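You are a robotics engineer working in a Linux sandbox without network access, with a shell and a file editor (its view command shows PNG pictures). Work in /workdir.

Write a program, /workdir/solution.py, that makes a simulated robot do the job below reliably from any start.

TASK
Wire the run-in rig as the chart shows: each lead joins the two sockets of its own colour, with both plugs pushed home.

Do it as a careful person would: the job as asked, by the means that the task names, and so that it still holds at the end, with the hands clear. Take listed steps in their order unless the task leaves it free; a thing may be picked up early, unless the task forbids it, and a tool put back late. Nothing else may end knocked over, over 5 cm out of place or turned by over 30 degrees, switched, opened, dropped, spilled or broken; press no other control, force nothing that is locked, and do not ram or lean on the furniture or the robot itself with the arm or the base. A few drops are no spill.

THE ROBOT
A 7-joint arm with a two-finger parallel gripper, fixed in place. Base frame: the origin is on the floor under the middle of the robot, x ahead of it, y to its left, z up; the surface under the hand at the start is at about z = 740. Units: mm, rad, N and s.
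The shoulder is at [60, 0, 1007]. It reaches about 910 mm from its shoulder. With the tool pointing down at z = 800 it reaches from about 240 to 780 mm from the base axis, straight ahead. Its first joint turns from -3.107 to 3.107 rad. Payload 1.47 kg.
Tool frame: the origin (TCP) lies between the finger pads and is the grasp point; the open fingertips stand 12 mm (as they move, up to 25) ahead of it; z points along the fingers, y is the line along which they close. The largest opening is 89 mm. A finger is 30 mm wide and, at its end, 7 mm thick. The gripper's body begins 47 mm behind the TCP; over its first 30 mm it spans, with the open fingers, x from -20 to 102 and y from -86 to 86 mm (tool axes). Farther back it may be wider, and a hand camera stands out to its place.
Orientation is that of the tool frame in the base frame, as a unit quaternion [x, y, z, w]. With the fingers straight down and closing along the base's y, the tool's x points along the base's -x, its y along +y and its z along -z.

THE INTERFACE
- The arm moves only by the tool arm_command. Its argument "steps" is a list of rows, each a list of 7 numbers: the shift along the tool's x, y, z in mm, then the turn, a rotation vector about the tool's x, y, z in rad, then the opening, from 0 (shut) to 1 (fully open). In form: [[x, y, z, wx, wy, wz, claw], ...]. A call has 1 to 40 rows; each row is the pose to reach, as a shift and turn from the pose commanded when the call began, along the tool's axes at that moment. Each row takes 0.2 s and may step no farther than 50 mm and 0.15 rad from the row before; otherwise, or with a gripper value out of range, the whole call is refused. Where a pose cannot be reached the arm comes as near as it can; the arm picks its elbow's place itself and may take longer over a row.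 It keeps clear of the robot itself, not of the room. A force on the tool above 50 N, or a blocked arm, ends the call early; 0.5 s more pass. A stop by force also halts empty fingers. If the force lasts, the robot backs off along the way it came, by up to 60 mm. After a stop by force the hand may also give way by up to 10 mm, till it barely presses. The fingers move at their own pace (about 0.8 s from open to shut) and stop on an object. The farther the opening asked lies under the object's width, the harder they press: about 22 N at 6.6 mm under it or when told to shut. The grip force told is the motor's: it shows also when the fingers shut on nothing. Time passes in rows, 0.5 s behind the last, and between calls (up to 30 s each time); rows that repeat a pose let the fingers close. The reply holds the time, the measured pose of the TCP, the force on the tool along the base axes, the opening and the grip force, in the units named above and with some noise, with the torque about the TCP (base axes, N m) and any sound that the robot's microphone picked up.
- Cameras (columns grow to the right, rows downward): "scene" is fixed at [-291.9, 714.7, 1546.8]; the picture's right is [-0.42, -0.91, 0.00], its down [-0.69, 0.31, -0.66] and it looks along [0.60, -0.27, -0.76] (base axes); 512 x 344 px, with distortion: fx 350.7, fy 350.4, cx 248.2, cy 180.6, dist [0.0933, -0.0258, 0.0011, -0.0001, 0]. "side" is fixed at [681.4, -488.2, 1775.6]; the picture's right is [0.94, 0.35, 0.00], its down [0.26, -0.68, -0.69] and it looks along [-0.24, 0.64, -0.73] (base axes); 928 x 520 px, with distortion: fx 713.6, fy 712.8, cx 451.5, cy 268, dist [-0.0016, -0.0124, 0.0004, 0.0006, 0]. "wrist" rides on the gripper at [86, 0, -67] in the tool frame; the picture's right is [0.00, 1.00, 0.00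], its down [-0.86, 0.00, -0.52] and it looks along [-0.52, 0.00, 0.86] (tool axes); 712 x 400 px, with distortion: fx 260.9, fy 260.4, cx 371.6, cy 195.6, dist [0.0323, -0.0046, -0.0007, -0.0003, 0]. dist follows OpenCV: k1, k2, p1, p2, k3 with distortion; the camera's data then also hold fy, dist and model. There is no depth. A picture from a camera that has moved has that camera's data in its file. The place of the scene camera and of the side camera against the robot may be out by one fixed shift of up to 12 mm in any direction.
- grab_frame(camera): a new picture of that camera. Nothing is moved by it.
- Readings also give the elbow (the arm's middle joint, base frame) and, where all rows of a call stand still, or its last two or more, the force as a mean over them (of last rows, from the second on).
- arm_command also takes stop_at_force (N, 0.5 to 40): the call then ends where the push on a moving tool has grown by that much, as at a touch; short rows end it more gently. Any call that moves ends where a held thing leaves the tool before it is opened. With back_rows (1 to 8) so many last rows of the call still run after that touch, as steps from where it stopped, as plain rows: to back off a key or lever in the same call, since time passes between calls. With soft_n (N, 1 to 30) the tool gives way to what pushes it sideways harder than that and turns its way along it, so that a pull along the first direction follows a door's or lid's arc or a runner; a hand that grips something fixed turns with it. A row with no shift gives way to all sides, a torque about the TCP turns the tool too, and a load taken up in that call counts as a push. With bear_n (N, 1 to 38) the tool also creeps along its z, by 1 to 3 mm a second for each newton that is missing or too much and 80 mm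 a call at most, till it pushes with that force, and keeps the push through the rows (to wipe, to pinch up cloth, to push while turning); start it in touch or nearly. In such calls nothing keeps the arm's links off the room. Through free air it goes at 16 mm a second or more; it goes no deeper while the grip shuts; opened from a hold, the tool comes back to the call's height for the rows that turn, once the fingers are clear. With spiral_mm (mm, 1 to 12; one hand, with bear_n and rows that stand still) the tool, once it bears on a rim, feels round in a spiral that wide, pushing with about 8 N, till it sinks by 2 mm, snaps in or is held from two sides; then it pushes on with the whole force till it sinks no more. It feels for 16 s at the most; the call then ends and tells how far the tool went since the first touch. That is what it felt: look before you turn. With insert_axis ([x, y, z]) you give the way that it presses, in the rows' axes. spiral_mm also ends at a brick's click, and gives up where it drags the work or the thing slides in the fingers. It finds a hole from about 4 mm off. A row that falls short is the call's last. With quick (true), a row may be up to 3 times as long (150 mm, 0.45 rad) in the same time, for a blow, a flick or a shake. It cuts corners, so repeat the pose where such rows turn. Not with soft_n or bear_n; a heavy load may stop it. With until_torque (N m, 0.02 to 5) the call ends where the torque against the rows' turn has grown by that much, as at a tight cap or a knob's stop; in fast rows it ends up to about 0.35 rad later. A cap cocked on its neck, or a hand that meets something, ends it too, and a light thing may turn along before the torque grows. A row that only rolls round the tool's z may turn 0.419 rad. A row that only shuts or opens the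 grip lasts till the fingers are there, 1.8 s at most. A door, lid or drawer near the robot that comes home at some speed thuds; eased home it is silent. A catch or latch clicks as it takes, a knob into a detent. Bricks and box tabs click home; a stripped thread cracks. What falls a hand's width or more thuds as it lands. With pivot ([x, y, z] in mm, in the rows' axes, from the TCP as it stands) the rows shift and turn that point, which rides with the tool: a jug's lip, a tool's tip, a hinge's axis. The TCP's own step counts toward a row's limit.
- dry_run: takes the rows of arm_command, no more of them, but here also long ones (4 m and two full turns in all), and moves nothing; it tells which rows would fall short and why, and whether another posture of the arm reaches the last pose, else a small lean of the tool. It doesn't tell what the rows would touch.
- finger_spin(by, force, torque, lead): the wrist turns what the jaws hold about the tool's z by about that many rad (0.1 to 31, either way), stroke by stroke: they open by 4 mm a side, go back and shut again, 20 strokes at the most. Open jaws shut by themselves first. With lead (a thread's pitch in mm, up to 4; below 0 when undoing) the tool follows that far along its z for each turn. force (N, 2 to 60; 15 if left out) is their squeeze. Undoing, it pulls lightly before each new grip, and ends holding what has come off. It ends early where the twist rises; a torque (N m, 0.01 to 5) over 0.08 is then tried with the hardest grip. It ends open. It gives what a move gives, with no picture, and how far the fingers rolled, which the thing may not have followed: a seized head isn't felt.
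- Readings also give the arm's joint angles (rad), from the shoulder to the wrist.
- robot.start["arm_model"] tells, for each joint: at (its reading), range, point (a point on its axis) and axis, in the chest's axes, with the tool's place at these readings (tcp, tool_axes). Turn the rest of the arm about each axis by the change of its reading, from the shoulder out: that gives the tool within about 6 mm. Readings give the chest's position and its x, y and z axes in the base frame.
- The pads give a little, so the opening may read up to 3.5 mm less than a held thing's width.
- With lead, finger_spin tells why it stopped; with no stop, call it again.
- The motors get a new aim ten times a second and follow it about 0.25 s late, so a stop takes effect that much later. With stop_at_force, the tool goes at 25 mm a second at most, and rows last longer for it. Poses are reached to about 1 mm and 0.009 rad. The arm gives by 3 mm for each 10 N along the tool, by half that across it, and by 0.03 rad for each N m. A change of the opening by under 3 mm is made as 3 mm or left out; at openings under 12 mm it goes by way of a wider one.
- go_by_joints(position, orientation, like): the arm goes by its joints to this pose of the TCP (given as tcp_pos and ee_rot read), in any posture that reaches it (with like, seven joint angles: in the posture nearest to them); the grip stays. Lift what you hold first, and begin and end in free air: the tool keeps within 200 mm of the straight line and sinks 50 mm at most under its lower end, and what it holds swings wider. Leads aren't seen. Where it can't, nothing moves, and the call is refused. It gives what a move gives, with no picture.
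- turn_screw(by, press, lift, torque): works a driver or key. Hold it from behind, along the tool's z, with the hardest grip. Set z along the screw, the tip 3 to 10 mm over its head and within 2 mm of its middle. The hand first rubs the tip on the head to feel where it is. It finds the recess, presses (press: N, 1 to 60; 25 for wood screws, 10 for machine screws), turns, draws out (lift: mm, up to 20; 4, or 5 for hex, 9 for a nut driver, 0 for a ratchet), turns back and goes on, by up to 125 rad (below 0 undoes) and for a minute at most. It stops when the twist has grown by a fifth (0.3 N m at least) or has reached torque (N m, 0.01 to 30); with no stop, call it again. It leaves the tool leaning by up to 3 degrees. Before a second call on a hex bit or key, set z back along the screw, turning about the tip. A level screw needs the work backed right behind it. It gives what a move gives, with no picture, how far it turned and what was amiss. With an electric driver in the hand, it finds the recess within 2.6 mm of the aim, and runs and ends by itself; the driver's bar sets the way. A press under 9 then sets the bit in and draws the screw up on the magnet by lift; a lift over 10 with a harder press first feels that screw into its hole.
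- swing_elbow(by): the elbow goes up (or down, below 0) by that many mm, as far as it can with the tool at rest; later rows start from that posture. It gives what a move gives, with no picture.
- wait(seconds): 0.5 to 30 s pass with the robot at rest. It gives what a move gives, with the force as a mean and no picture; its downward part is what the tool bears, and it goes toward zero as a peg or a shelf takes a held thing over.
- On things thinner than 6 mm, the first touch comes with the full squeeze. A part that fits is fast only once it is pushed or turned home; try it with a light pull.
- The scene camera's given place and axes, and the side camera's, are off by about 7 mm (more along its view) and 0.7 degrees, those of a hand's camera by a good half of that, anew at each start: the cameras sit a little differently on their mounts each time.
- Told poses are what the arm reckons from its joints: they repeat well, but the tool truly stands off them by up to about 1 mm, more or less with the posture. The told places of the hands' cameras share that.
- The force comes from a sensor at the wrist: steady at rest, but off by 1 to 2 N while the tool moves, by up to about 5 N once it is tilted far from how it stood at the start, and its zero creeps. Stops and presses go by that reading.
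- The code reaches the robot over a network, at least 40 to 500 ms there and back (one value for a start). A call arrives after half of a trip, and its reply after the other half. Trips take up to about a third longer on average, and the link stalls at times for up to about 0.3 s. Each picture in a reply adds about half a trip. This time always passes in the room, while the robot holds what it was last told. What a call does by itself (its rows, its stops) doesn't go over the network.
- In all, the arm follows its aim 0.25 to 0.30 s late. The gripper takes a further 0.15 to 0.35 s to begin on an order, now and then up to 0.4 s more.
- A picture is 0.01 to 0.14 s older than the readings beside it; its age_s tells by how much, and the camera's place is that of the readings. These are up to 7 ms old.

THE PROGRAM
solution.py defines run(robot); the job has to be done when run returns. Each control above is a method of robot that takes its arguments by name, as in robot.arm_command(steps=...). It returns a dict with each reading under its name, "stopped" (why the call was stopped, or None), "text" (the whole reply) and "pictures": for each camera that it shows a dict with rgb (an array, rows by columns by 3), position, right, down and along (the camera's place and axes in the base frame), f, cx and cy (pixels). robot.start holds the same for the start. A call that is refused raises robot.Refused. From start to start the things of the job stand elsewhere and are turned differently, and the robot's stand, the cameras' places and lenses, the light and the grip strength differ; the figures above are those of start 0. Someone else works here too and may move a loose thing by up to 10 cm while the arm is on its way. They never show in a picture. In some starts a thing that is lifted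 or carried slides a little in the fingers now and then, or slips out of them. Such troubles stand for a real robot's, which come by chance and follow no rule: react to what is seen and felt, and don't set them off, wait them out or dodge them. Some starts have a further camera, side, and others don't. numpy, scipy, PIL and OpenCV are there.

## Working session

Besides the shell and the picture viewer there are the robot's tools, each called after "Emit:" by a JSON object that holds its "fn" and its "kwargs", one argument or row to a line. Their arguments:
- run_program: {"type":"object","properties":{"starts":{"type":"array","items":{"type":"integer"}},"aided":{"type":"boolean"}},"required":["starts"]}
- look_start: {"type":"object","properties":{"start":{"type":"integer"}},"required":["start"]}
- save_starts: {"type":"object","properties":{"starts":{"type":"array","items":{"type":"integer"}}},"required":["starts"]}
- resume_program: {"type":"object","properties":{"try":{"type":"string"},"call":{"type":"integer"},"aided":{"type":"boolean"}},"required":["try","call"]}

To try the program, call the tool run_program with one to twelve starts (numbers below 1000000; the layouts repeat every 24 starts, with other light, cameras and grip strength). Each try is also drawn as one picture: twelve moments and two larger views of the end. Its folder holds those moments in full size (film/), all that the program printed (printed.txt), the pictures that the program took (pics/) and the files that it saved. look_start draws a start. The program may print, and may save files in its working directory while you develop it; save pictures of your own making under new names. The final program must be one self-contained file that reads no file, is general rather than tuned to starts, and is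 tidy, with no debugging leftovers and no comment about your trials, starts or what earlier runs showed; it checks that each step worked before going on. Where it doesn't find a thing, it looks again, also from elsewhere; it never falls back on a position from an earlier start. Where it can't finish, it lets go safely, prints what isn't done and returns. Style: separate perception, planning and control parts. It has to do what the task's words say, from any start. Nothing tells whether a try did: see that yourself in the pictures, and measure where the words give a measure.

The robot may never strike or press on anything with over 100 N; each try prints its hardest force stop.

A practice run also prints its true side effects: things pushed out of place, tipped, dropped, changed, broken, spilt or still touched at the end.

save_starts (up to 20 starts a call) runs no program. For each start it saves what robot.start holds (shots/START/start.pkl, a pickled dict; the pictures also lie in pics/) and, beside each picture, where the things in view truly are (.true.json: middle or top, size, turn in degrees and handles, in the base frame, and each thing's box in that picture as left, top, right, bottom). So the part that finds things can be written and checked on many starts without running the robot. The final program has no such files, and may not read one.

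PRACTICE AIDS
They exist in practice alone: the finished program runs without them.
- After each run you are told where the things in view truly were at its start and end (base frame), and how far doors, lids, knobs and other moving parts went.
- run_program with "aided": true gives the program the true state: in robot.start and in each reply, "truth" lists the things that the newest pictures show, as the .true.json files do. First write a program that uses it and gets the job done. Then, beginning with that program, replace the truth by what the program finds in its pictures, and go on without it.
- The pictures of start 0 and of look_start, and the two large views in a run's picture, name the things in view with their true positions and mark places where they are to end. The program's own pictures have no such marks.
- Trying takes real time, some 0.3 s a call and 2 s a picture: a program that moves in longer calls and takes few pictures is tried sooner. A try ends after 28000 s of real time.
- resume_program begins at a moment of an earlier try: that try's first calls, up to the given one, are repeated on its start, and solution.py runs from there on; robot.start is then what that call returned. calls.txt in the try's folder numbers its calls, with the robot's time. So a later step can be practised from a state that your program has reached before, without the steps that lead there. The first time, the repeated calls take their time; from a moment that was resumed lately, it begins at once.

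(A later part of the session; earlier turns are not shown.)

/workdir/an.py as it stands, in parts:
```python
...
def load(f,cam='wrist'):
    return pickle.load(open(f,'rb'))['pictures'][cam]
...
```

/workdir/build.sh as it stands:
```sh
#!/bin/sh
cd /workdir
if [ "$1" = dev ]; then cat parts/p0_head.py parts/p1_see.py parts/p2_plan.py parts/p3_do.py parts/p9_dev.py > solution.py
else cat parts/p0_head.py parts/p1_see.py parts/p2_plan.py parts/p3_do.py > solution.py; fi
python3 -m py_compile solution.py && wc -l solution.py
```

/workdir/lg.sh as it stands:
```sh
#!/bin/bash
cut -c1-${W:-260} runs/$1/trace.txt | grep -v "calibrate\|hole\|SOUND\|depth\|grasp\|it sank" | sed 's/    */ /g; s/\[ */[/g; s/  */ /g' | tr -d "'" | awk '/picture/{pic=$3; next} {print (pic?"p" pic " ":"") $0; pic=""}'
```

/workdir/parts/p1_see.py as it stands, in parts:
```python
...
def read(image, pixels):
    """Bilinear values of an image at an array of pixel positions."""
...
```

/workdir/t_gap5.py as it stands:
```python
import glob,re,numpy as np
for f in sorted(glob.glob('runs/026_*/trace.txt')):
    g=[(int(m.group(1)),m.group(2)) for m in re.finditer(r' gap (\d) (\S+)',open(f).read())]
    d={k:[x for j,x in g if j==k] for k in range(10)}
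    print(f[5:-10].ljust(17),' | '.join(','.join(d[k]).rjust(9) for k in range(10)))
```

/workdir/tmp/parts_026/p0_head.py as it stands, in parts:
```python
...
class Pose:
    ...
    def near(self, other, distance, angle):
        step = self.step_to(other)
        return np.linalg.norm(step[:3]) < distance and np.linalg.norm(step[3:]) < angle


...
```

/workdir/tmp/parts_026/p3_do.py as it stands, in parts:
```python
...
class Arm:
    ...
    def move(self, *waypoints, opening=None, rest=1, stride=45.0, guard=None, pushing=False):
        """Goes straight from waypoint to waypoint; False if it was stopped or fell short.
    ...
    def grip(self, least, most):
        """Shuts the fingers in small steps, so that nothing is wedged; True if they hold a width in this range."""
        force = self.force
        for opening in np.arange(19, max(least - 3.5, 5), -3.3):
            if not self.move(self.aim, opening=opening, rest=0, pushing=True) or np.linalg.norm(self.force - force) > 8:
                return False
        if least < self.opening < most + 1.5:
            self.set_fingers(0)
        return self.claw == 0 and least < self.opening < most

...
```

```bash
cd /workdir; sed -i 's/026_/027_/' t_gap5.py && python3 t_gap5.py; for s in 217 241 265 224 268; do echo == $s; W=150 ./lg.sh 027_start$s | grep -v "loose\|pin \|by joints\| gap " ; done | cut -c1-130 | grep -v "direct, , 0.0 0.0\|shut 1[23].. True"
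```

```text
027_start217      -0.1,-0.4 |  0.4,-0.2 |  0.2,-0.1 |   0.1,0.0 | -0.1,-0.5 | -0.1,-0.1 |  -0.2,0.0 |  0.0,-0.1 |  0.4,-0.1 |  0.3,-0.4
027_start224        0.4,0.1 |  0.1,-0.3 |   0.0,0.0 |   0.5,0.2 | 0.0,2.3,2.1,2.5,0.0 |   0.3,0.5 |  0.1,-0.5 |  -0.1,0.0 |  0.2,-0.1 |  0.4,-0.2
027_start241       0.2,-0.2 |  0.1,-0.1 |  -0.2,0.3 |   0.3,0.0 |  -0.2,0.1 |  0.1,-0.2 | -0.5,-0.7 | -0.1,-0.1 |   0.0,0.2 |  0.2,-0.5
027_start264        0.2,0.2 |   0.1,0.0 |   0.3,0.3 |  0.1,-0.1 |  -0.2,0.2 | -0.1,-0.5 | -0.1,-0.5 |   0.2,0.1 | -0.2,-0.3 | 0.0,1.3,0.2,-0.1
027_start265        0.1,0.0 |   0.2,0.1 |  0.0,-0.1 |   0.1,0.0 | -0.5,-0.3 |  0.2,-0.2 | -0.5,-0.7 | -0.2,-0.1 | -0.2,-0.1 |  0.3,-0.2
027_start266        0.2,0.1 |   0.2,0.2 |  0.2,-0.1 | 0.6,0.2,-0.2 |   0.4,0.2 |  0.2,-0.2 |  0.0,-0.6 |   0.1,0.2 |  0.4,-0.2 |  0.4,-0.5
027_start267        0.3,0.2 |   0.4,0.0 |   0.2,0.2 |  0.1,-0.1 | -0.4,-0.2 | -0.4,-0.7 | -0.4,-0.3 |  -0.3,0.3 | -0.3,-0.3 |  -0.3,0.1
027_start268       0.3,-0.2 |   0.3,0.0 |   0.3,0.3 | -0.2,-0.3 |   0.4,0.4 |   0.4,0.0 | 4.8,4.5,5.0,0.2,-0.5 |   0.0,0.4 |   0.2,0.0 |  0.5,-0.2
== 217
 41.2 MOVE (green, [-167.4 -100.3 7. ] h7, 0.98, 8) [gre>yel, red>bla]
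 78.9 pick (body, set 8, 26.0, 5.3, lean 0, direct, , 1.0 1.0 1.0, [-0. 2.9])
 126.4 search green True
 126.4 MOVE (green, [-183.5 19.6 6.6] h74, 0.96, 5) [gre>yel, red>bla]
 126.4 pick (body, set 8, 26.0, 5.3, lean 0, direct, , 1.0 1.0 1.1, [-0. 2.])
 136.1 pick (body, set 8, 26.0, 5.3, lean 0, direct, , 1.0 1.0 1.1, [-0. 2.])
 144.9 STOP call 58 stopped in row 1: the held thing left the tool; the commanded pose is now the measured one [0.0, 0.2, 0.1] 20.
 144.9 shut 20.8 False force 1.2
 150.6 SETBACK missed a green plug
 150.6 MOVE (blue, [-17.2 -295.8 6.8] h-32, 0.99, 6) [gre>yel, red>bla]
 150.6 pick (body, set 8, 26.0, 1.5, lean 22, direct, , 0.3 2.3 2.3, [-0.4 3. ])
 164.6 pick (body, set 8, 26.0, 1.5, lean 22, direct, , 0.6 2.5 2.6, [-0.4 3. ])
 216.3 search blue True
 216.3 MOVE (blue, [-98.9 -313.5 6.6] h-61, 0.99, 9) [blu>gre, gre>yel, red>bla]
 268.3 MOVE (green, [-185.8 20.9 6.6] h86, 0.92, 5) [gre>yel, red>bla]
 268.3 pick (body, set 8, 26.0, 5.3, lean 0, direct, , 4.5 4.5 5.1, [-0. 1.8])
 284.6 pick (body, set 8, 26.0, 5.3, lean 0, direct, , 4.5 4.5 4.6, [-0. 1.8])
 320.5 MOVE (yellow, [-96.9 -20.2 7.1] h-24, 0.99, 7) [red>bla]
 320.5 pick (body, set 8, 26.0, 1.5, lean 0, direct, , 0.3 0.3 1.0, [-1.1 3. ])
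 332.4 pick (body, set 8, 26.0, 1.5, lean 0, direct, , 0.4 0.4 1.0, [-1.1 3. ])
 368.3 SPIRAL
 375.8 MOVE (yellow, [-71.6 31.7 6.5] h41, 0.98, 4) [red>bla]
 420.8 MOVE (black, [-85.6 131.4 7.7] h12, 0.71, 3) [red>bla]
 479.3 search black True
 479.3 MOVE (red, [-127.4 188.7 6.9] h47, 0.99, 2) [red>bla]
 541.1 search red True
 541.1 MOVE (black, [-101.5 247.2 6.5] h32, 0.97, 1) [red>bla]
 581.0 MOVE (red, [-194.3 291.9 6.6] h75, 0.99, 0) []
 581.0 pick (body, set 8, 26.0, 1.5, lean 0, STAGE, , 0.0 0.0 4.0, [-0. 2.5])
 597.1 pick (body, set 8, 26.0, 1.5, lean 0, STAGE, , 0.0 0.0 3.5, [-0. 2.5])
 613.2 set down [-160. 260. 6.5] h30
 629.2 MOVE (red, [-158.9 262.2 6.8] h52, 0.99, 0) []
 684.3 MOVE None []
== 241
 41.2 MOVE (green, [-167.1 -100.6 6.8] h7, 0.98, 8) [bla>gre, gre>yel, red>bla]
 127.8 search green True
 127.8 MOVE (green, [-181.6 19.2 6.8] h64, 0.97, 5) [bla>gre, gre>yel, red>bla]
 127.8 pick (body, set 8, 26.0, 5.3, lean 0, direct, , 1.0 1.0 1.1, [-0. 2.2])
 137.8 pick (body, set 8, 26.0, 5.3, lean 0, direct, , 1.0 1.0 1.1, [-0. 2.2])
 177.9 MOVE (blue, [-16.9 -295.5 6.7] h-31, 0.99, 6) [red>bla]
 177.9 pick (body, set 8, 26.0, 1.5, lean 22, direct, , 0.0 1.9 2.0, [-0.4 3. ])
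 191.8 pick (body, set 8, 21.0, 1.5, lean 22, direct, , 0.6 2.9 3.0, [-0.4 3. ])
 244.6 search blue True
 244.6 MOVE (blue, [-99.1 -312.6 6.6] h-62, 0.99, 9) [red>bla]
 296.9 MOVE (yellow, [-96.7 -21.7 6.7] h-24, 0.99, 7) [red>bla]
 296.9 pick (body, set 8, 26.0, 1.5, lean 0, direct, , 0.3 0.3 0.6, [-0. -2.6])
 306.6 pick (body, set 8, 26.0, 1.5, lean 0, direct, , 0.3 0.3 0.6, [-0. -2.6])
 344.9 MOVE (yellow, [-71.4 32.9 6.7] h42, 0.98, 4) [red>bla]
 396.7 MOVE (black, [-85.9 132. 7.7] h12, 0.88, 3) [red>bla]
 450.3 search black True
 450.3 MOVE (red, [-127.4 188.7 7. ] h47, 0.99, 2) [red>bla]
 511.1 search red True
 511.1 MOVE (black, [-102.7 247.2 6.5] h32, 0.99, 1) [red>bla]
 554.0 MOVE (red, [-195.7 291.3 6.7] h74, 0.99, 0) []
 554.0 pick (body, set 8, 26.0, 1.5, lean 0, STAGE, , 0.0 0.0 4.0, [-0. 2.5])
 571.6 pick (body, set 8, 26.0, 1.5, lean 0, STAGE, , 0.0 0.0 3.5, [-0. 2.5])
 588.6 set down [-160. 260. 6.5] h30
 605.8 MOVE (red, [-159.9 263.2 6.7] h52, 0.99, 0) []
 663.8 MOVE None []
== 265
 42.0 MOVE (blue, [-17. -295.6 6.6] h-31, 0.95, 6) [gre>yel, red>bla]
 42.0 pick (body, set 8, 26.0, 1.5, lean 22, direct, , 0.0 1.9 1.9, [-0.1 -2.9])
 72.9 pick (body, set 8, 26.0, 1.5, lean 22, direct, , 0.0 1.9 1.9, [-0.1 -2.9])
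 125.2 search blue True
 125.2 MOVE (blue, [-99. -311.8 6.6] h-60, 0.92, 9) [gre>yel, red>bla]
 171.4 MOVE (green, [-166.7 -100.3 6.5] h6, 0.99, 8) [gre>yel, red>bla]
 236.9 search green True
 236.9 MOVE (green, [-186.9 20.3 6.7] h79, 0.98, 5) [gre>yel, red>bla]
 236.9 pick (body, set 8, 26.0, 5.3, lean 0, direct, , 1.0 1.0 1.1, [0. 1.9])
 247.1 pick (body, set 8, 26.0, 5.3, lean 0, direct, , 1.0 1.0 1.1, [0. 1.9])
 257.1 STOP call 104 stopped in row 1: the held thing left the tool; the commanded pose is now the measured one [0.9, 0.0, 0.3] 15
 257.1 shut 15.8 False force 2.3
 263.0 SETBACK missed a green plug
 263.0 MOVE (green, [-188.8 19. 6.6] h85, 0.99, 5) [gre>yel, red>bla]
 263.0 pick (body, set 8, 26.0, 5.3, lean 0, direct, , 4.5 4.5 4.6, [0. 1.8])
 268.5 pick (body, set 8, 26.0, 5.3, lean 0, direct, , 4.5 4.5 4.6, [0. 1.8])
 303.9 MOVE (yellow, [-98.3 -22.2 7.2] h-24, 0.99, 7) [red>bla]
 303.9 pick (body, set 8, 26.0, 1.5, lean 0, direct, , 0.3 0.3 1.0, [-1.1 3. ])
 317.4 pick (body, set 8, 26.0, 1.5, lean 0, direct, , 0.3 0.3 1.0, [-1.1 3. ])
 355.8 MOVE (yellow, [-72.3 33.1 6.8] h42, 0.98, 4) [red>bla]
 401.2 MOVE (black, [-85.6 131.8 7.9] h12, 0.81, 3) [red>bla]
 432.8 STOP call 183 stopped in row 5: the held thing left the tool; the commanded pose is now the measured one [0.4, 0.2, -0.3] 0
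 436.0 SETBACK a plug slipped out of the fingers
 436.0 MOVE (black, [-71.3 128.8 6.7] h12, 0.99, 3) []
 485.5 search black True
 485.5 MOVE (red, [-127. 190.8 6.8] h42, 0.99, 2) [red>bla]
 546.6 search red True
 546.6 MOVE (black, [-101.8 246.9 6.5] h31, 0.99, 1) [red>bla]
 589.1 MOVE (red, [-195. 290.6 6.7] h74, 0.99, 0) []
 589.1 pick (body, set 8, 26.0, 1.5, lean 0, STAGE, , 0.0 0.0 4.0, [-0. 2.5])
 605.4 pick (body, set 8, 26.0, 1.5, lean 0, STAGE, , 0.0 0.0 3.5, [-0. 2.5])
 622.7 set down [-160. 260. 6.5] h30
 639.8 MOVE (red, [-159.8 263.5 6.8] h54, 0.99, 0) []
 696.7 MOVE None []
== 224
 47.1 MOVE (blue, [-40.7 -268.4 6.7] h20, 0.99, 9) [bla>yel, gre>yel]
 130.5 MOVE (green, [-104.8 -94.6 6.6] h4, 0.98, 8) [bla>yel, gre>yel]
 192.5 search green True
 192.5 MOVE (green, [-110.3 16.9 6.6] h58, 0.98, 5) [bla>yel, gre>blu, gre>yel]
 240.0 MOVE (blue, [-80.5 -157.5 7.5] h-1, 0.99, 6) [bla>yel]
 240.0 pick (body, set 8, 26.0, 1.5, lean 0, direct, , 0.4 0.4 0.4, [0. 2.9])
 252.5 pick (body, set 8, 26.0, 5.3, lean 0, direct, , 1.4 1.4 1.4, [0. 2.9])
 290.1 MOVE (black, [-130.1 115. 6.8] h-9, 0.98, 3) [bla>yel]
 358.3 search black True
 358.3 MOVE (black, [-108.3 234.3 6.5] h31, 0.95, 1) [bla>yel]
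 407.1 MOVE (red, [-100.9 318.4 6.7] h-5, 0.99, 2) []
 471.8 search red True
 471.8 MOVE (red, [-107.5 357.4 6.6] h64, 0.94, 0) []
 471.8 pick (body, set 8, 26.0, 1.5, lean 0, STAGE, , 0.0 0.0 4.0, [0. 2.6])
 489.3 pick (body, set 8, 26.0, 1.5, lean 0, STAGE, , 0.0 0.0 3.5, [0. 2.6])
 507.6 set down [-100. 300. 6.5] h30
 525.2 MOVE (red, [-99.9 299.7 6.7] h39, 0.99, 0) []
 585.0 MOVE (yellow, [-103.9 -47.1 7.4] h12, 0.99, 7) []
 585.0 pick (body, set 8, 26.0, 1.5, lean 0, direct, , 1.7 1.7 2.2, [0. 2.9])
 602.7 pick (body, set 8, 26.0, 5.3, lean 0, direct, , 4.1 4.1 4.1, [0. 2.9])
 626.9 shut 14.1 True force 24.2
 634.2 STOP call 242 force [-1.1, 3.8, -3.0] 14.1
 635.3 set down [-160. -60. 6.5] h0
 642.4 STOP call 244 force [0.8, 5.3, -4.1] 13.6
 647.2 STOP call 246 force [-2.8, 1.2, 0.5] 13.6
 651.9 MOVE (yellow, [-134.8 65.1 6.9] h32, 0.99, 4) []
 663.6 pick (body, set 8, 26.0, 1.5, lean 0, direct, , 0.1 0.1 0.1, [0. 2.7])
 703.9 MOVE (yellow, [-78.3 -54.7 7.2] h26, 0.97, 7) []
 703.9 pick (cord, set 50, 26.0, 0.8, lean 0, STAGE, , 5.7 11.7 11.7, [0. 2.6])
 713.7 pick (cord, set 111, 26.0, 0.8, lean 0, STAGE, , 0.0 7.6 8.6, [0. -2.])
 731.1 pick (cord, set 111, 26.0, 0.8, lean 0, STAGE, , 0.0 7.6 7.6, [0. -1.9])
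 748.1 shut 3.5 True force 23.4
 748.1 set down [-180. -100. 6.5] h-65
 759.3 STOP call 289 force [1.9, 2.0, -0.5] 3.5
 768.4 MOVE (yellow, [-97.2 -81.8 6.6] h-24, 0.98, 7) []
 768.4 pick (body, set 8, 26.0, 1.5, lean 0, direct, , 3.4 3.4 3.7, [0. -2.8])
 779.5 pick (body, set 8, 26.0, 5.3, lean 0, direct, , 5.8 5.8 6.1, [0. -2.8])
 790.8 STOP call 302 stopped in row 1: the held thing left the tool; the commanded pose is now the measured one [-0.2, 0.8, 2.3] 1
 790.8 shut 15.2 False force 8.3
 796.9 SETBACK missed a yellow plug
 796.9 MOVE (yellow, [-93.6 -79.3 6.5] h-24, 0.94, 7) []
 796.9 pick (cord, set 70, 26.0, 0.8, lean 0, STAGE, , 0.8 7.2 7.2, [0. -2.8])
 807.1 pick (cord, set 70, 26.0, 0.8, lean 0, STAGE, , 0.8 7.2 7.2, [0. -2.8])
 823.2 shut 3.5 True force 24.0
 823.2 set down [-180. -0. 6.5] h-65
 845.4 MOVE (yellow, [-182.3 -5.8 6.6] h-79, 0.98, 7) []
 899.8 MOVE None []
== 268
 50.6 MOVE (black, [-29.1 153.2 6.5] h24, 0.87, 3) [red>bla]
 50.6 pick (body, set 8, 26.0, 1.5, lean 6, direct, , 0.0 0.5 1.0, [0. 2.7])
 94.0 pick (body, set 8, 26.0, 1.5, lean 6, direct, , 0.0 0.5 0.5, [0. 2.7])
 127.5 SPIRAL
 135.3 MOVE (yellow, [-36.1 -8.7 7.3] h16, 0.98, 4) [red>bla]
 149.7 pick (body, set 15, 26.0, 1.5, lean 0, direct, , 0.1 1.0 1.0, [-0. 2.6])
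 187.5 MOVE (red, [-144.5 203.4 6.7] h-15, 0.99, 2) [red>bla]
 187.5 pick (body, set 8, 26.0, 5.3, lean 0, direct, , 2.5 2.5 3.1, [-0. -2.7])
 206.9 pick (body, set 8, 26.0, 5.3, lean 0, direct, , 2.5 2.5 2.6, [-0. -2.8])
 258.9 search red True
 258.9 MOVE (black, [-78.8 259.8 6.5] h30, 0.99, 1) [red>bla]
 305.2 MOVE (red, [-111.7 321.1 6.6] h50, 0.99, 0) []
 369.4 SPIRAL
 377.6 MOVE (green, [-149.3 -98.4 6.5] h20, 0.98, 5) []
 377.6 pick (body, set 8, 26.0, 5.3, lean 0, direct, , 4.0 4.0 4.0, [-0. 2.3])
 387.8 pick (body, set 8, 26.0, 1.5, lean 0, direct, , 1.5 1.5 1.5, [-0. 2.3])
 434.6 search green True
 434.6 MOVE (green, [-104.3 -214.3 6.6] h-37, 0.99, 8) [gre>yel]
 476.2 MOVE (yellow, [-0.4 -119.4 6.4] h10, 0.74, 7) []
 476.2 pick (cord, set 50, 26.0, 0.8, lean 0, STAGE, , 0.2 6.2 6.2, [-0. 2.7])
 487.6 pick (body, set 22, 26.0, 1.5, lean 12, direct, , 0.6 4.2 4.2, [0.1 2.4])
 523.9 MOVE (blue, [25.2 -316.9 6.5] h-23, 0.96, 6) []
 523.9 pick (cord, set 109, 26.0, 0.8, lean 0, STAGE, , 0.2 7.4 7.4, [-0. 2.5])
 548.4 shut 2.0 True force 23.5
 548.4 set down [-120. -280. 6.5] h0
 566.2 SETBACK a plug slipped out of the fingers
 566.2 MOVE (blue, [-122.4 -297.9 6.6] h-15, 0.97, 6) []
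 575.8 pick (body, set 8, 26.0, 1.5, lean 0, direct, , 1.3 1.3 1.3, [-0. 2.6])
 670.2 search blue True
 670.2 MOVE (blue, [-122.6 -314.6 6.6] h-70, 0.99, 9) []
 670.2 pick (body, set 8, 26.0, 1.5, lean 0, STAGE, , 0.0 0.0 4.0, [-0. -2.7])
 685.2 pick (body, set 8, 26.0, 1.5, lean 0, STAGE, , 0.0 0.0 3.5, [-0. -2.7])
 701.9 set down [-100. -260. 6.5] h-30
 720.5 MOVE (blue, [-100.1 -260.4 6.8] h-40, 0.99, 9) []
 720.5 pick (body, set 8, 26.0, 1.5, lean 0, direct, , 0.2 0.2 0.8, [-0.3 3. ])
 740.1 pick (body, set 8, 26.0, 1.5, lean 0, direct, , 0.3 0.3 0.3, [-0.3 3. ])
 774.5 MOVE None []
```

```bash
cd /workdir && cp -r parts tmp/parts_027 && python3 - <<'EOF'
p='parts/p3_do.py'; s=open(p).read()
def rep(old,new):
    global s
    assert s.count(old)==1,old; s=s.replace(old,new)
rep('''        force = self.force
        for opening in np.arange(19, max(least - 3.5, 5), -3.3):
            if not self.move(self.aim, opening=opening, rest=0, pushing=True) or np.linalg.norm(self.force - force) > 8:
                return False
''','''        pose, force = self.pose, self.force
        for opening in np.arange(19, max(least - 3.5, 5), -3.3):
            self.move(self.aim, opening=opening, rest=0, pushing=True)
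            if np.linalg.norm(self.force - force) > 8 or not pose.near(self.pose, 3, 0.05):
                return False
''')
open(p,'w').write(s)
EOF
python3 - <<'EOF'
import pickle,glob,numpy as np
from scipy.spatial.transform import Rotation as R
D=[]
for f in sorted(glob.glob('/workdir/runs/02[5-7]*/log.pkl')):
    L=pickle.load(open(f,'rb')); 
    for i,(n,kw,r) in enumerate(L):
        if n=='arm_command' and len(kw['steps'])==1 and abs(kw['steps'][0][6]*88.8-19)<.01 and isinstance(r,dict):
            p0=np.array(L[i-1][2]['tcp_pos']); j=i; m=0; a=0
            while L[j][0]=='arm_command' and len(L[j][1]['steps'])==1:
                m=max(m,np.linalg.norm(np.array(L[j][2]['tcp_pos'])-p0)); a=max(a,(R.from_quat(L[j][2]['ee_rot'])*R.from_quat(L[i-1][2]['ee_rot']).inv()).magnitude()); j+=1
            D.append((m,a))
D=np.array(D); print(len(D),np.sort(D[:,0])[-10:].round(1),np.sort(D[:,1])[-5:].round(3))
EOF
```

```text
255 [1.1 1.1 1.1 1.1 1.1 1.2 1.2 1.2 1.2 1.7] [0.009 0.01  0.01  0.01  0.01 ]
```

```bash
cd /workdir && ./build.sh dev
```

```text
1822 solution.py
```

Emit:
{"fn": "run_program", "kwargs": {
  "starts": [269,270,271,273,274,275,276,277],
  "aided": true
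}}

```text
start 269: the program ran to its end; ended at 718 s after 308 calls; force stops 0; side effects: none; picture: runs/028_start269/film.png
truly, at the start (base frame, mm): red lead middle [169.0, 402.0, 742.0]; red plug middle [177.0, 513.0, 746.0], turned -35.0 degrees; red plug middle [271.0, 446.0, 746.0], turned -35.0 degrees; black lead middle [249.0, 499.0, 743.0]; black plug middle [279.0, 585.0, 746.0], turned -45.0 degrees; black plug middle [361.0, 503.0, 746.0], turned -45.0 degrees; yellow lead middle [424.0, 240.0, 744.0]; yellow plug middle [466.0, 343.0, 746.0], turned -53.0 degrees; yellow plug middle [536.0, 251.0, 747.0], turned -54.0 degrees; green lead middle [489.0, 240.0, 743.0]; green plug middle [528.0, 346.0, 746.0], turned -51.0 degrees; green plug middle [600.0, 255.0, 746.0], turned -52.0 degrees; blue lead middle [692.0, 55.0, 743.0]; blue plug middle [675.0, 165.0, 746.0], turned -22.0 degrees; blue plug middle [782.0, 121.0, 746.0], turned -22.0 degrees
truly, at the end (base frame, mm): red lead middle [333.0, 474.0, 762.0]; red plug middle [352.0, 579.0, 786.0], turned -45.0 degrees; red plug middle [433.0, 497.0, 786.0], turned -45.0 degrees; black lead middle [353.0, 458.0, 767.0]; black plug middle [378.0, 552.0, 786.0], turned -45.0 degrees; black plug middle [459.0, 471.0, 786.0], turned -45.0 degrees; yellow lead middle [520.0, 282.0, 773.0]; yellow plug middle [529.0, 402.0, 786.0], turned -45.0 degrees; yellow plug middle [640.0, 290.0, 786.0], turned -45.0 degrees; green lead middle [547.0, 256.0, 771.0]; green plug middle [555.0, 376.0, 786.0], turned -45.0 degrees; green plug middle [667.0, 264.0, 786.0], turned -45.0 degrees; blue lead middle [573.0, 230.0, 775.0]; blue plug middle [581.0, 350.0, 786.0], turned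 -45.0 degrees; blue plug middle [693.0, 238.0, 786.0], turned -45.0 degrees
All ten plugs are home.

start 270: the program ran to its end; ended at 765 s after 336 calls; force stops 0; side effects: none; picture: runs/028_start270/film.png
truly, at the start (base frame, mm): red lead middle [194.0, 585.0, 743.0]; red plug middle [156.0, 690.0, 746.0], turned -11.0 degrees; red plug middle [270.0, 668.0, 746.0], turned -11.0 degrees; black lead middle [301.0, 428.0, 743.0]; black plug middle [292.0, 539.0, 746.0], turned -27.0 degrees; black plug middle [396.0, 487.0, 746.0], turned -27.0 degrees; yellow lead middle [440.0, 243.0, 743.0]; yellow plug middle [488.0, 344.0, 746.0], turned -57.0 degrees; yellow plug middle [552.0, 246.0, 746.0], turned -57.0 degrees; green lead middle [346.0, 205.0, 740.0]; green plug middle [385.0, 309.0, 746.0], turned -52.0 degrees; green plug middle [457.0, 217.0, 747.0], turned -52.0 degrees; blue lead middle [680.0, 52.0, 743.0]; blue plug middle [711.0, 160.0, 746.0], turned -47.0 degrees; blue plug middle [790.0, 75.0, 746.0], turned -47.0 degrees
truly, at the end (base frame, mm): red lead middle [326.0, 471.0, 773.0]; red plug middle [352.0, 578.0, 786.0], turned -45.0 degrees; red plug middle [433.0, 497.0, 786.0], turned -45.0 degrees; black lead middle [352.0, 445.0, 771.0]; black plug middle [378.0, 552.0, 786.0], turned -45.0 degrees; black plug middle [460.0, 471.0, 786.0], turned -45.0 degrees; yellow lead middle [521.0, 282.0, 770.0]; yellow plug middle [529.0, 402.0, 786.0], turned -45.0 degrees; yellow plug middle [641.0, 290.0, 786.0], turned -45.0 degrees; green lead middle [547.0, 256.0, 774.0]; green plug middle [555.0, 376.0, 786.0], turned -45.0 degrees; green plug middle [667.0, 264.0, 786.0], turned -45.0 degrees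; blue lead middle [573.0, 230.0, 773.0]; blue plug middle [581.0, 349.0, 786.0], turned -45.0 degrees; blue plug middle [693.0, 238.0, 786.0], turned -45.0 degrees
Trying again: no way to grip a green plug
All ten plugs are home.

start 271: the program ran to its end; ended at 910 s after 363 calls; force stops 0; side effects: none; picture: runs/028_start271/film.png
truly, at the start (base frame, mm): red lead middle [192.0, 342.0, 743.0]; red plug middle [145.0, 443.0, 746.0], turned -6.0 degrees; red plug middle [260.0, 431.0, 746.0], turned -6.0 degrees; black lead middle [412.0, 192.0, 743.0]; black plug middle [371.0, 294.0, 746.0], turned -10.0 degrees; black plug middle [485.0, 280.0, 746.0], turned -12.0 degrees; yellow lead middle [439.0, 221.0, 744.0]; yellow plug middle [457.0, 332.0, 746.0], turned -40.0 degrees; yellow plug middle [545.0, 256.0, 746.0], turned -39.0 degrees; green lead middle [548.0, 102.0, 743.0]; green plug middle [577.0, 210.0, 746.0], turned -46.0 degrees; green plug middle [657.0, 126.0, 746.0], turned -46.0 degrees; blue lead middle [714.0, -29.0, 743.0]; blue plug middle [700.0, 82.0, 746.0], turned -24.0 degrees; blue plug middle [806.0, 34.0, 746.0], turned -24.0 degrees
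truly, at the end (base frame, mm): red lead middle [418.0, 372.0, 780.0]; red plug middle [387.0, 472.0, 786.0], turned -45.0 degrees; red plug middle [469.0, 391.0, 786.0], turned 120.0 degrees; black lead middle [387.0, 338.0, 775.0]; black plug middle [414.0, 446.0, 786.0], turned -45.0 degrees; black plug middle [495.0, 365.0, 786.0], turned -45.0 degrees; yellow lead middle [556.0, 176.0, 773.0]; yellow plug middle [564.0, 296.0, 786.0], turned -45.0 degrees; yellow plug middle [676.0, 184.0, 786.0], turned -45.0 degrees; green lead middle [583.0, 150.0, 771.0]; green plug middle [590.0, 269.0, 786.0], turned -45.0 degrees; green plug middle [702.0, 158.0, 786.0], turned -45.0 degrees; blue lead middle [608.0, 123.0, 774.0]; blue plug middle [617.0, 243.0, 786.0], turned -45.0 degrees; blue plug middle [728.0, 132.0, 786.0], turned -45.0 degrees
Trying again: a yellow plug is not where it was seen
Trying again: a yellow plug is not where it was seen
Trying again: a yellow plug is not where it was seen
Trying again: a yellow plug is not where it was seen
Trying again: a yellow plug is not where it was seen
Trying again: a yellow plug is not where it was seen
Trying again: a yellow plug is not where it was seen
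All ten plugs are home.

start 273: the program ran to its end; ended at 963 s after 412 calls; force stops 0; side effects: none; picture: runs/028_start273/film.png
truly, at the start (base frame, mm): red lead middle [105.0, 576.0, 743.0]; red plug middle [65.0, 681.0, 746.0], turned -11.0 degrees; red plug middle [179.0, 660.0, 746.0], turned -10.0 degrees; black lead middle [231.0, 391.0, 743.0]; black plug middle [248.0, 502.0, 746.0], turned -40.0 degrees; black plug middle [337.0, 427.0, 746.0], turned -40.0 degrees; yellow lead middle [411.0, 266.0, 743.0]; yellow plug middle [414.0, 373.0, 746.0], turned -28.0 degrees; yellow plug middle [516.0, 317.0, 746.0], turned -28.0 degrees; green lead middle [342.0, 202.0, 743.0]; green plug middle [368.0, 311.0, 746.0], turned -45.0 degrees; green plug middle [451.0, 229.0, 746.0], turned -45.0 degrees; blue lead middle [623.0, 139.0, 743.0]; blue plug middle [619.0, 250.0, 746.0], turned -29.0 degrees; blue plug middle [720.0, 194.0, 746.0], turned -29.0 degrees
truly, at the end (base frame, mm): red lead middle [220.0, 507.0, 772.0]; red plug middle [246.0, 614.0, 786.0], turned -45.0 degrees; red plug middle [327.0, 532.0, 786.0], turned -45.0 degrees; black lead middle [247.0, 481.0, 770.0]; black plug middle [272.0, 588.0, 786.0], turned -45.0 degrees; black plug middle [354.0, 506.0, 786.0], turned -45.0 degrees; yellow lead middle [409.0, 325.0, 771.0]; yellow plug middle [423.0, 437.0, 786.0], turned -45.0 degrees; yellow plug middle [534.0, 325.0, 786.0], turned -45.0 degrees; green lead middle [440.0, 292.0, 773.0]; green plug middle [449.0, 411.0, 786.0], turned -45.0 degrees; green plug middle [561.0, 299.0, 786.0], turned -45.0 degrees; blue lead middle [472.0, 270.0, 773.0]; blue plug middle [587.0, 273.0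, 786.0], turned -45.0 degrees; blue plug middle [475.0, 385.0, 786.0], turned -45.0 degrees
All ten plugs are home.

start 274: the program ran to its end; ended at 712 s after 287 calls; force stops 0; side effects: none; picture: runs/028_start274/film.png
truly, at the start (base frame, mm): red lead middle [153.0, 635.0, 743.0]; red plug middle [198.0, 737.0, 746.0], turned -55.0 degrees; red plug middle [265.0, 642.0, 746.0], turned -55.0 degrees; black lead middle [210.0, 417.0, 743.0]; black plug middle [278.0, 506.0, 746.0], turned -69.0 degrees; black plug middle [320.0, 398.0, 746.0], turned -69.0 degrees; yellow lead middle [388.0, 303.0, 743.0]; yellow plug middle [424.0, 408.0, 746.0], turned -50.0 degrees; yellow plug middle [499.0, 319.0, 746.0], turned -50.0 degrees; green lead middle [419.0, 226.0, 744.0]; green plug middle [457.0, 331.0, 746.0], turned -50.0 degrees; green plug middle [530.0, 241.0, 746.0], turned -51.0 degrees; blue lead middle [525.0, 144.0, 743.0]; blue plug middle [608.0, 218.0, 746.0], turned -79.0 degrees; blue plug middle [630.0, 104.0, 746.0], turned -79.0 degrees
truly, at the end (base frame, mm): red lead middle [290.0, 436.0, 773.0]; red plug middle [317.0, 543.0, 786.0], turned -45.0 degrees; red plug middle [398.0, 462.0, 786.0], turned -45.0 degrees; black lead middle [317.0, 410.0, 771.0]; black plug middle [343.0, 517.0, 786.0], turned -45.0 degrees; black plug middle [424.0, 436.0, 786.0], turned -45.0 degrees; yellow lead middle [486.0, 248.0, 768.0]; yellow plug middle [493.0, 366.0, 786.0], turned -45.0 degrees; yellow plug middle [605.0, 255.0, 786.0], turned -45.0 degrees; green lead middle [515.0, 220.0, 768.0]; green plug middle [520.0, 340.0, 786.0], turned -45.0 degrees; green plug middle [631.0, 229.0, 786.0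], turned -45.0 degrees; blue lead middle [537.0, 203.0, 780.0]; blue plug middle [657.0, 203.0, 786.0], turned -45.0 degrees; blue plug middle [546.0, 314.0, 786.0], turned -45.0 degrees
All ten plugs are home.

start 275: the program ran to its end; ended at 873 s after 349 calls; force stops 0; side effects: none; picture: runs/028_start275/film.png
truly, at the start (base frame, mm): red lead middle [230.0, 392.0, 743.0]; red plug middle [260.0, 500.0, 746.0], turned -47.0 degrees; red plug middle [339.0, 415.0, 746.0], turned -47.0 degrees; black lead middle [262.0, 223.0, 743.0]; black plug middle [293.0, 331.0, 746.0], turned -47.0 degrees; black plug middle [372.0, 246.0, 746.0], turned -47.0 degrees; yellow lead middle [478.0, 110.0, 744.0]; yellow plug middle [444.0, 209.0, 746.0], turned -17.0 degrees; yellow plug middle [563.0, 195.0, 746.0], turned -18.0 degrees; green lead middle [483.0, 121.0, 743.0]; green plug middle [528.0, 232.0, 746.0], turned -47.0 degrees; green plug middle [586.0, 130.0, 746.0], turned -50.0 degrees; blue lead middle [568.0, -50.0, 743.0]; blue plug middle [588.0, 60.0, 746.0], turned -41.0 degrees; blue plug middle [675.0, -16.0, 746.0], turned -41.0 degrees
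truly, at the end (base frame, mm): red lead middle [290.0, 367.0, 771.0]; red plug middle [316.0, 472.0, 786.0], turned -45.0 degrees; red plug middle [398.0, 391.0, 786.0], turned -45.0 degrees; black lead middle [315.0, 355.0, 770.0]; black plug middle [424.0, 365.0, 786.0], turned -45.0 degrees; black plug middle [343.0, 446.0, 786.0], turned -45.0 degrees; yellow lead middle [486.0, 176.0, 772.0]; yellow plug middle [493.0, 296.0, 786.0], turned -45.0 degrees; yellow plug middle [605.0, 184.0, 786.0], turned -45.0 degrees; green lead middle [512.0, 151.0, 769.0]; green plug middle [520.0, 270.0, 786.0], turned -45.0 degrees; green plug middle [631.0, 158.0, 786.0], turned -45.0 degrees; blue lead middle [538.0, 123.0, 774.0]; blue plug middle [546.0, 243.0, 786.0], turned -45.0 degrees; blue plug middle [658.0, 132.0, 786.0], turned -45.0 degrees
All ten plugs are home.

start 276: the program ran to its end; ended at 933 s after 404 calls; force stops 0; side effects: none; picture: runs/028_start276/film.png
truly, at the start (base frame, mm): red lead middle [174.0, 376.0, 743.0]; red plug middle [179.0, 487.0, 746.0], turned -34.0 degrees; red plug middle [276.0, 423.0, 746.0], turned -34.0 degrees; black lead middle [237.0, 329.0, 744.0]; black plug middle [217.0, 439.0, 746.0], turned -21.0 degrees; black plug middle [326.0, 397.0, 746.0], turned -21.0 degrees; yellow lead middle [358.0, 323.0, 743.0]; yellow plug middle [434.0, 402.0, 746.0], turned -74.0 degrees; yellow plug middle [467.0, 291.0, 746.0], turned -75.0 degrees; green lead middle [391.0, 215.0, 744.0]; green plug middle [425.0, 322.0, 747.0], turned -47.0 degrees; green plug middle [501.0, 236.0, 746.0], turned -48.0 degrees; blue lead middle [714.0, 14.0, 743.0]; blue plug middle [687.0, 122.0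, 746.0], turned -17.0 degrees; blue plug middle [798.0, 89.0, 746.0], turned -17.0 degrees
truly, at the end (base frame, mm): red lead middle [294.0, 436.0, 767.0]; red plug middle [317.0, 543.0, 786.0], turned -45.0 degrees; red plug middle [398.0, 462.0, 786.0], turned -45.0 degrees; black lead middle [321.0, 408.0, 772.0]; black plug middle [343.0, 517.0, 786.0], turned -45.0 degrees; black plug middle [424.0, 436.0, 786.0], turned -45.0 degrees; yellow lead middle [481.0, 250.0, 786.0]; yellow plug middle [605.0, 255.0, 786.0], turned -45.0 degrees; yellow plug middle [493.0, 366.0, 786.0], turned 135.0 degrees; green lead middle [512.0, 221.0, 769.0]; green plug middle [520.0, 340.0, 786.0], turned -45.0 degrees; green plug middle [631.0, 228.0, 786.0], turned -45.0 degrees; blue lead middle [538.0, 194.0, 772.0]; blue plug middle [546.0, 314.0, 786.0], turned -45.0 degrees; blue plug middle [658.0, 202.0, 786.0], turned -45.0 degrees
Trying again: a black plug is not where it was seen
All ten plugs are home.

start 277: the program ran to its end; ended at 1961 s after 947 calls; force stops 0; side effects: none; picture: runs/028_start277/film.png
truly, at the start (base frame, mm): red lead middle [92.0, 448.0, 743.0]; red plug middle [98.0, 560.0, 746.0], turned -35.0 degrees; red plug middle [194.0, 494.0, 746.0], turned -35.0 degrees; black lead middle [196.0, 315.0, 742.0]; black plug middle [188.0, 427.0, 746.0], turned -27.0 degrees; black plug middle [291.0, 373.0, 747.0], turned -27.0 degrees; yellow lead middle [244.0, 443.0, 744.0]; yellow plug middle [259.0, 557.0, 746.0], turned -42.0 degrees; yellow plug middle [345.0, 479.0, 746.0], turned -42.0 degrees; green lead middle [313.0, 365.0, 743.0]; green plug middle [386.0, 450.0, 746.0], turned -72.0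 degrees; green plug middle [422.0, 339.0, 746.0], turned -72.0 degrees; blue lead middle [543.0, 115.0, 743.0]; blue plug middle [568.0, 223.0, 746.0], turned -44.0 degrees; blue plug middle [652.0, 143.0, 746.0], turned -44.0 degrees
truly, at the end (base frame, mm): red lead middle [220.0, 507.0, 771.0]; red plug middle [246.0, 614.0, 786.0], turned -45.0 degrees; red plug middle [327.0, 532.0, 786.0], turned -45.0 degrees; black lead middle [246.0, 480.0, 773.0]; black plug middle [272.0, 588.0, 786.0], turned -45.0 degrees; black plug middle [354.0, 506.0, 786.0], turned -45.0 degrees; yellow lead middle [426.0, 314.0, 764.0]; yellow plug middle [423.0, 437.0, 786.0], turned -45.0 degrees; yellow plug middle [535.0, 325.0, 786.0], turned -45.0 degrees; green lead middle [438.0, 302.0, 756.0]; green plug middle [395.0, 446.0, 746.0], turned 1.0 degrees; green plug middle [561.0, 299.0, 786.0], turned -45.0 degrees; blue lead middle [459.0, 233.0, 764.0]; blue plug middle [436.0, 335.0, 748.0], turned -24.0 degrees; blue plug middle [587.0, 273.0, 786.0], turned -45.0 degrees
Trying again: a green plug is not where it was seen
Trying again: no way to grip a green plug
Trying again: no way to take the green lead
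Trying again: no way to take the green lead
Trying again: no way to take the green lead
Trying again: no way to take the green lead
Not done: green socket 6 of 10 has no plug; blue socket 7 of 10 has no plug
```

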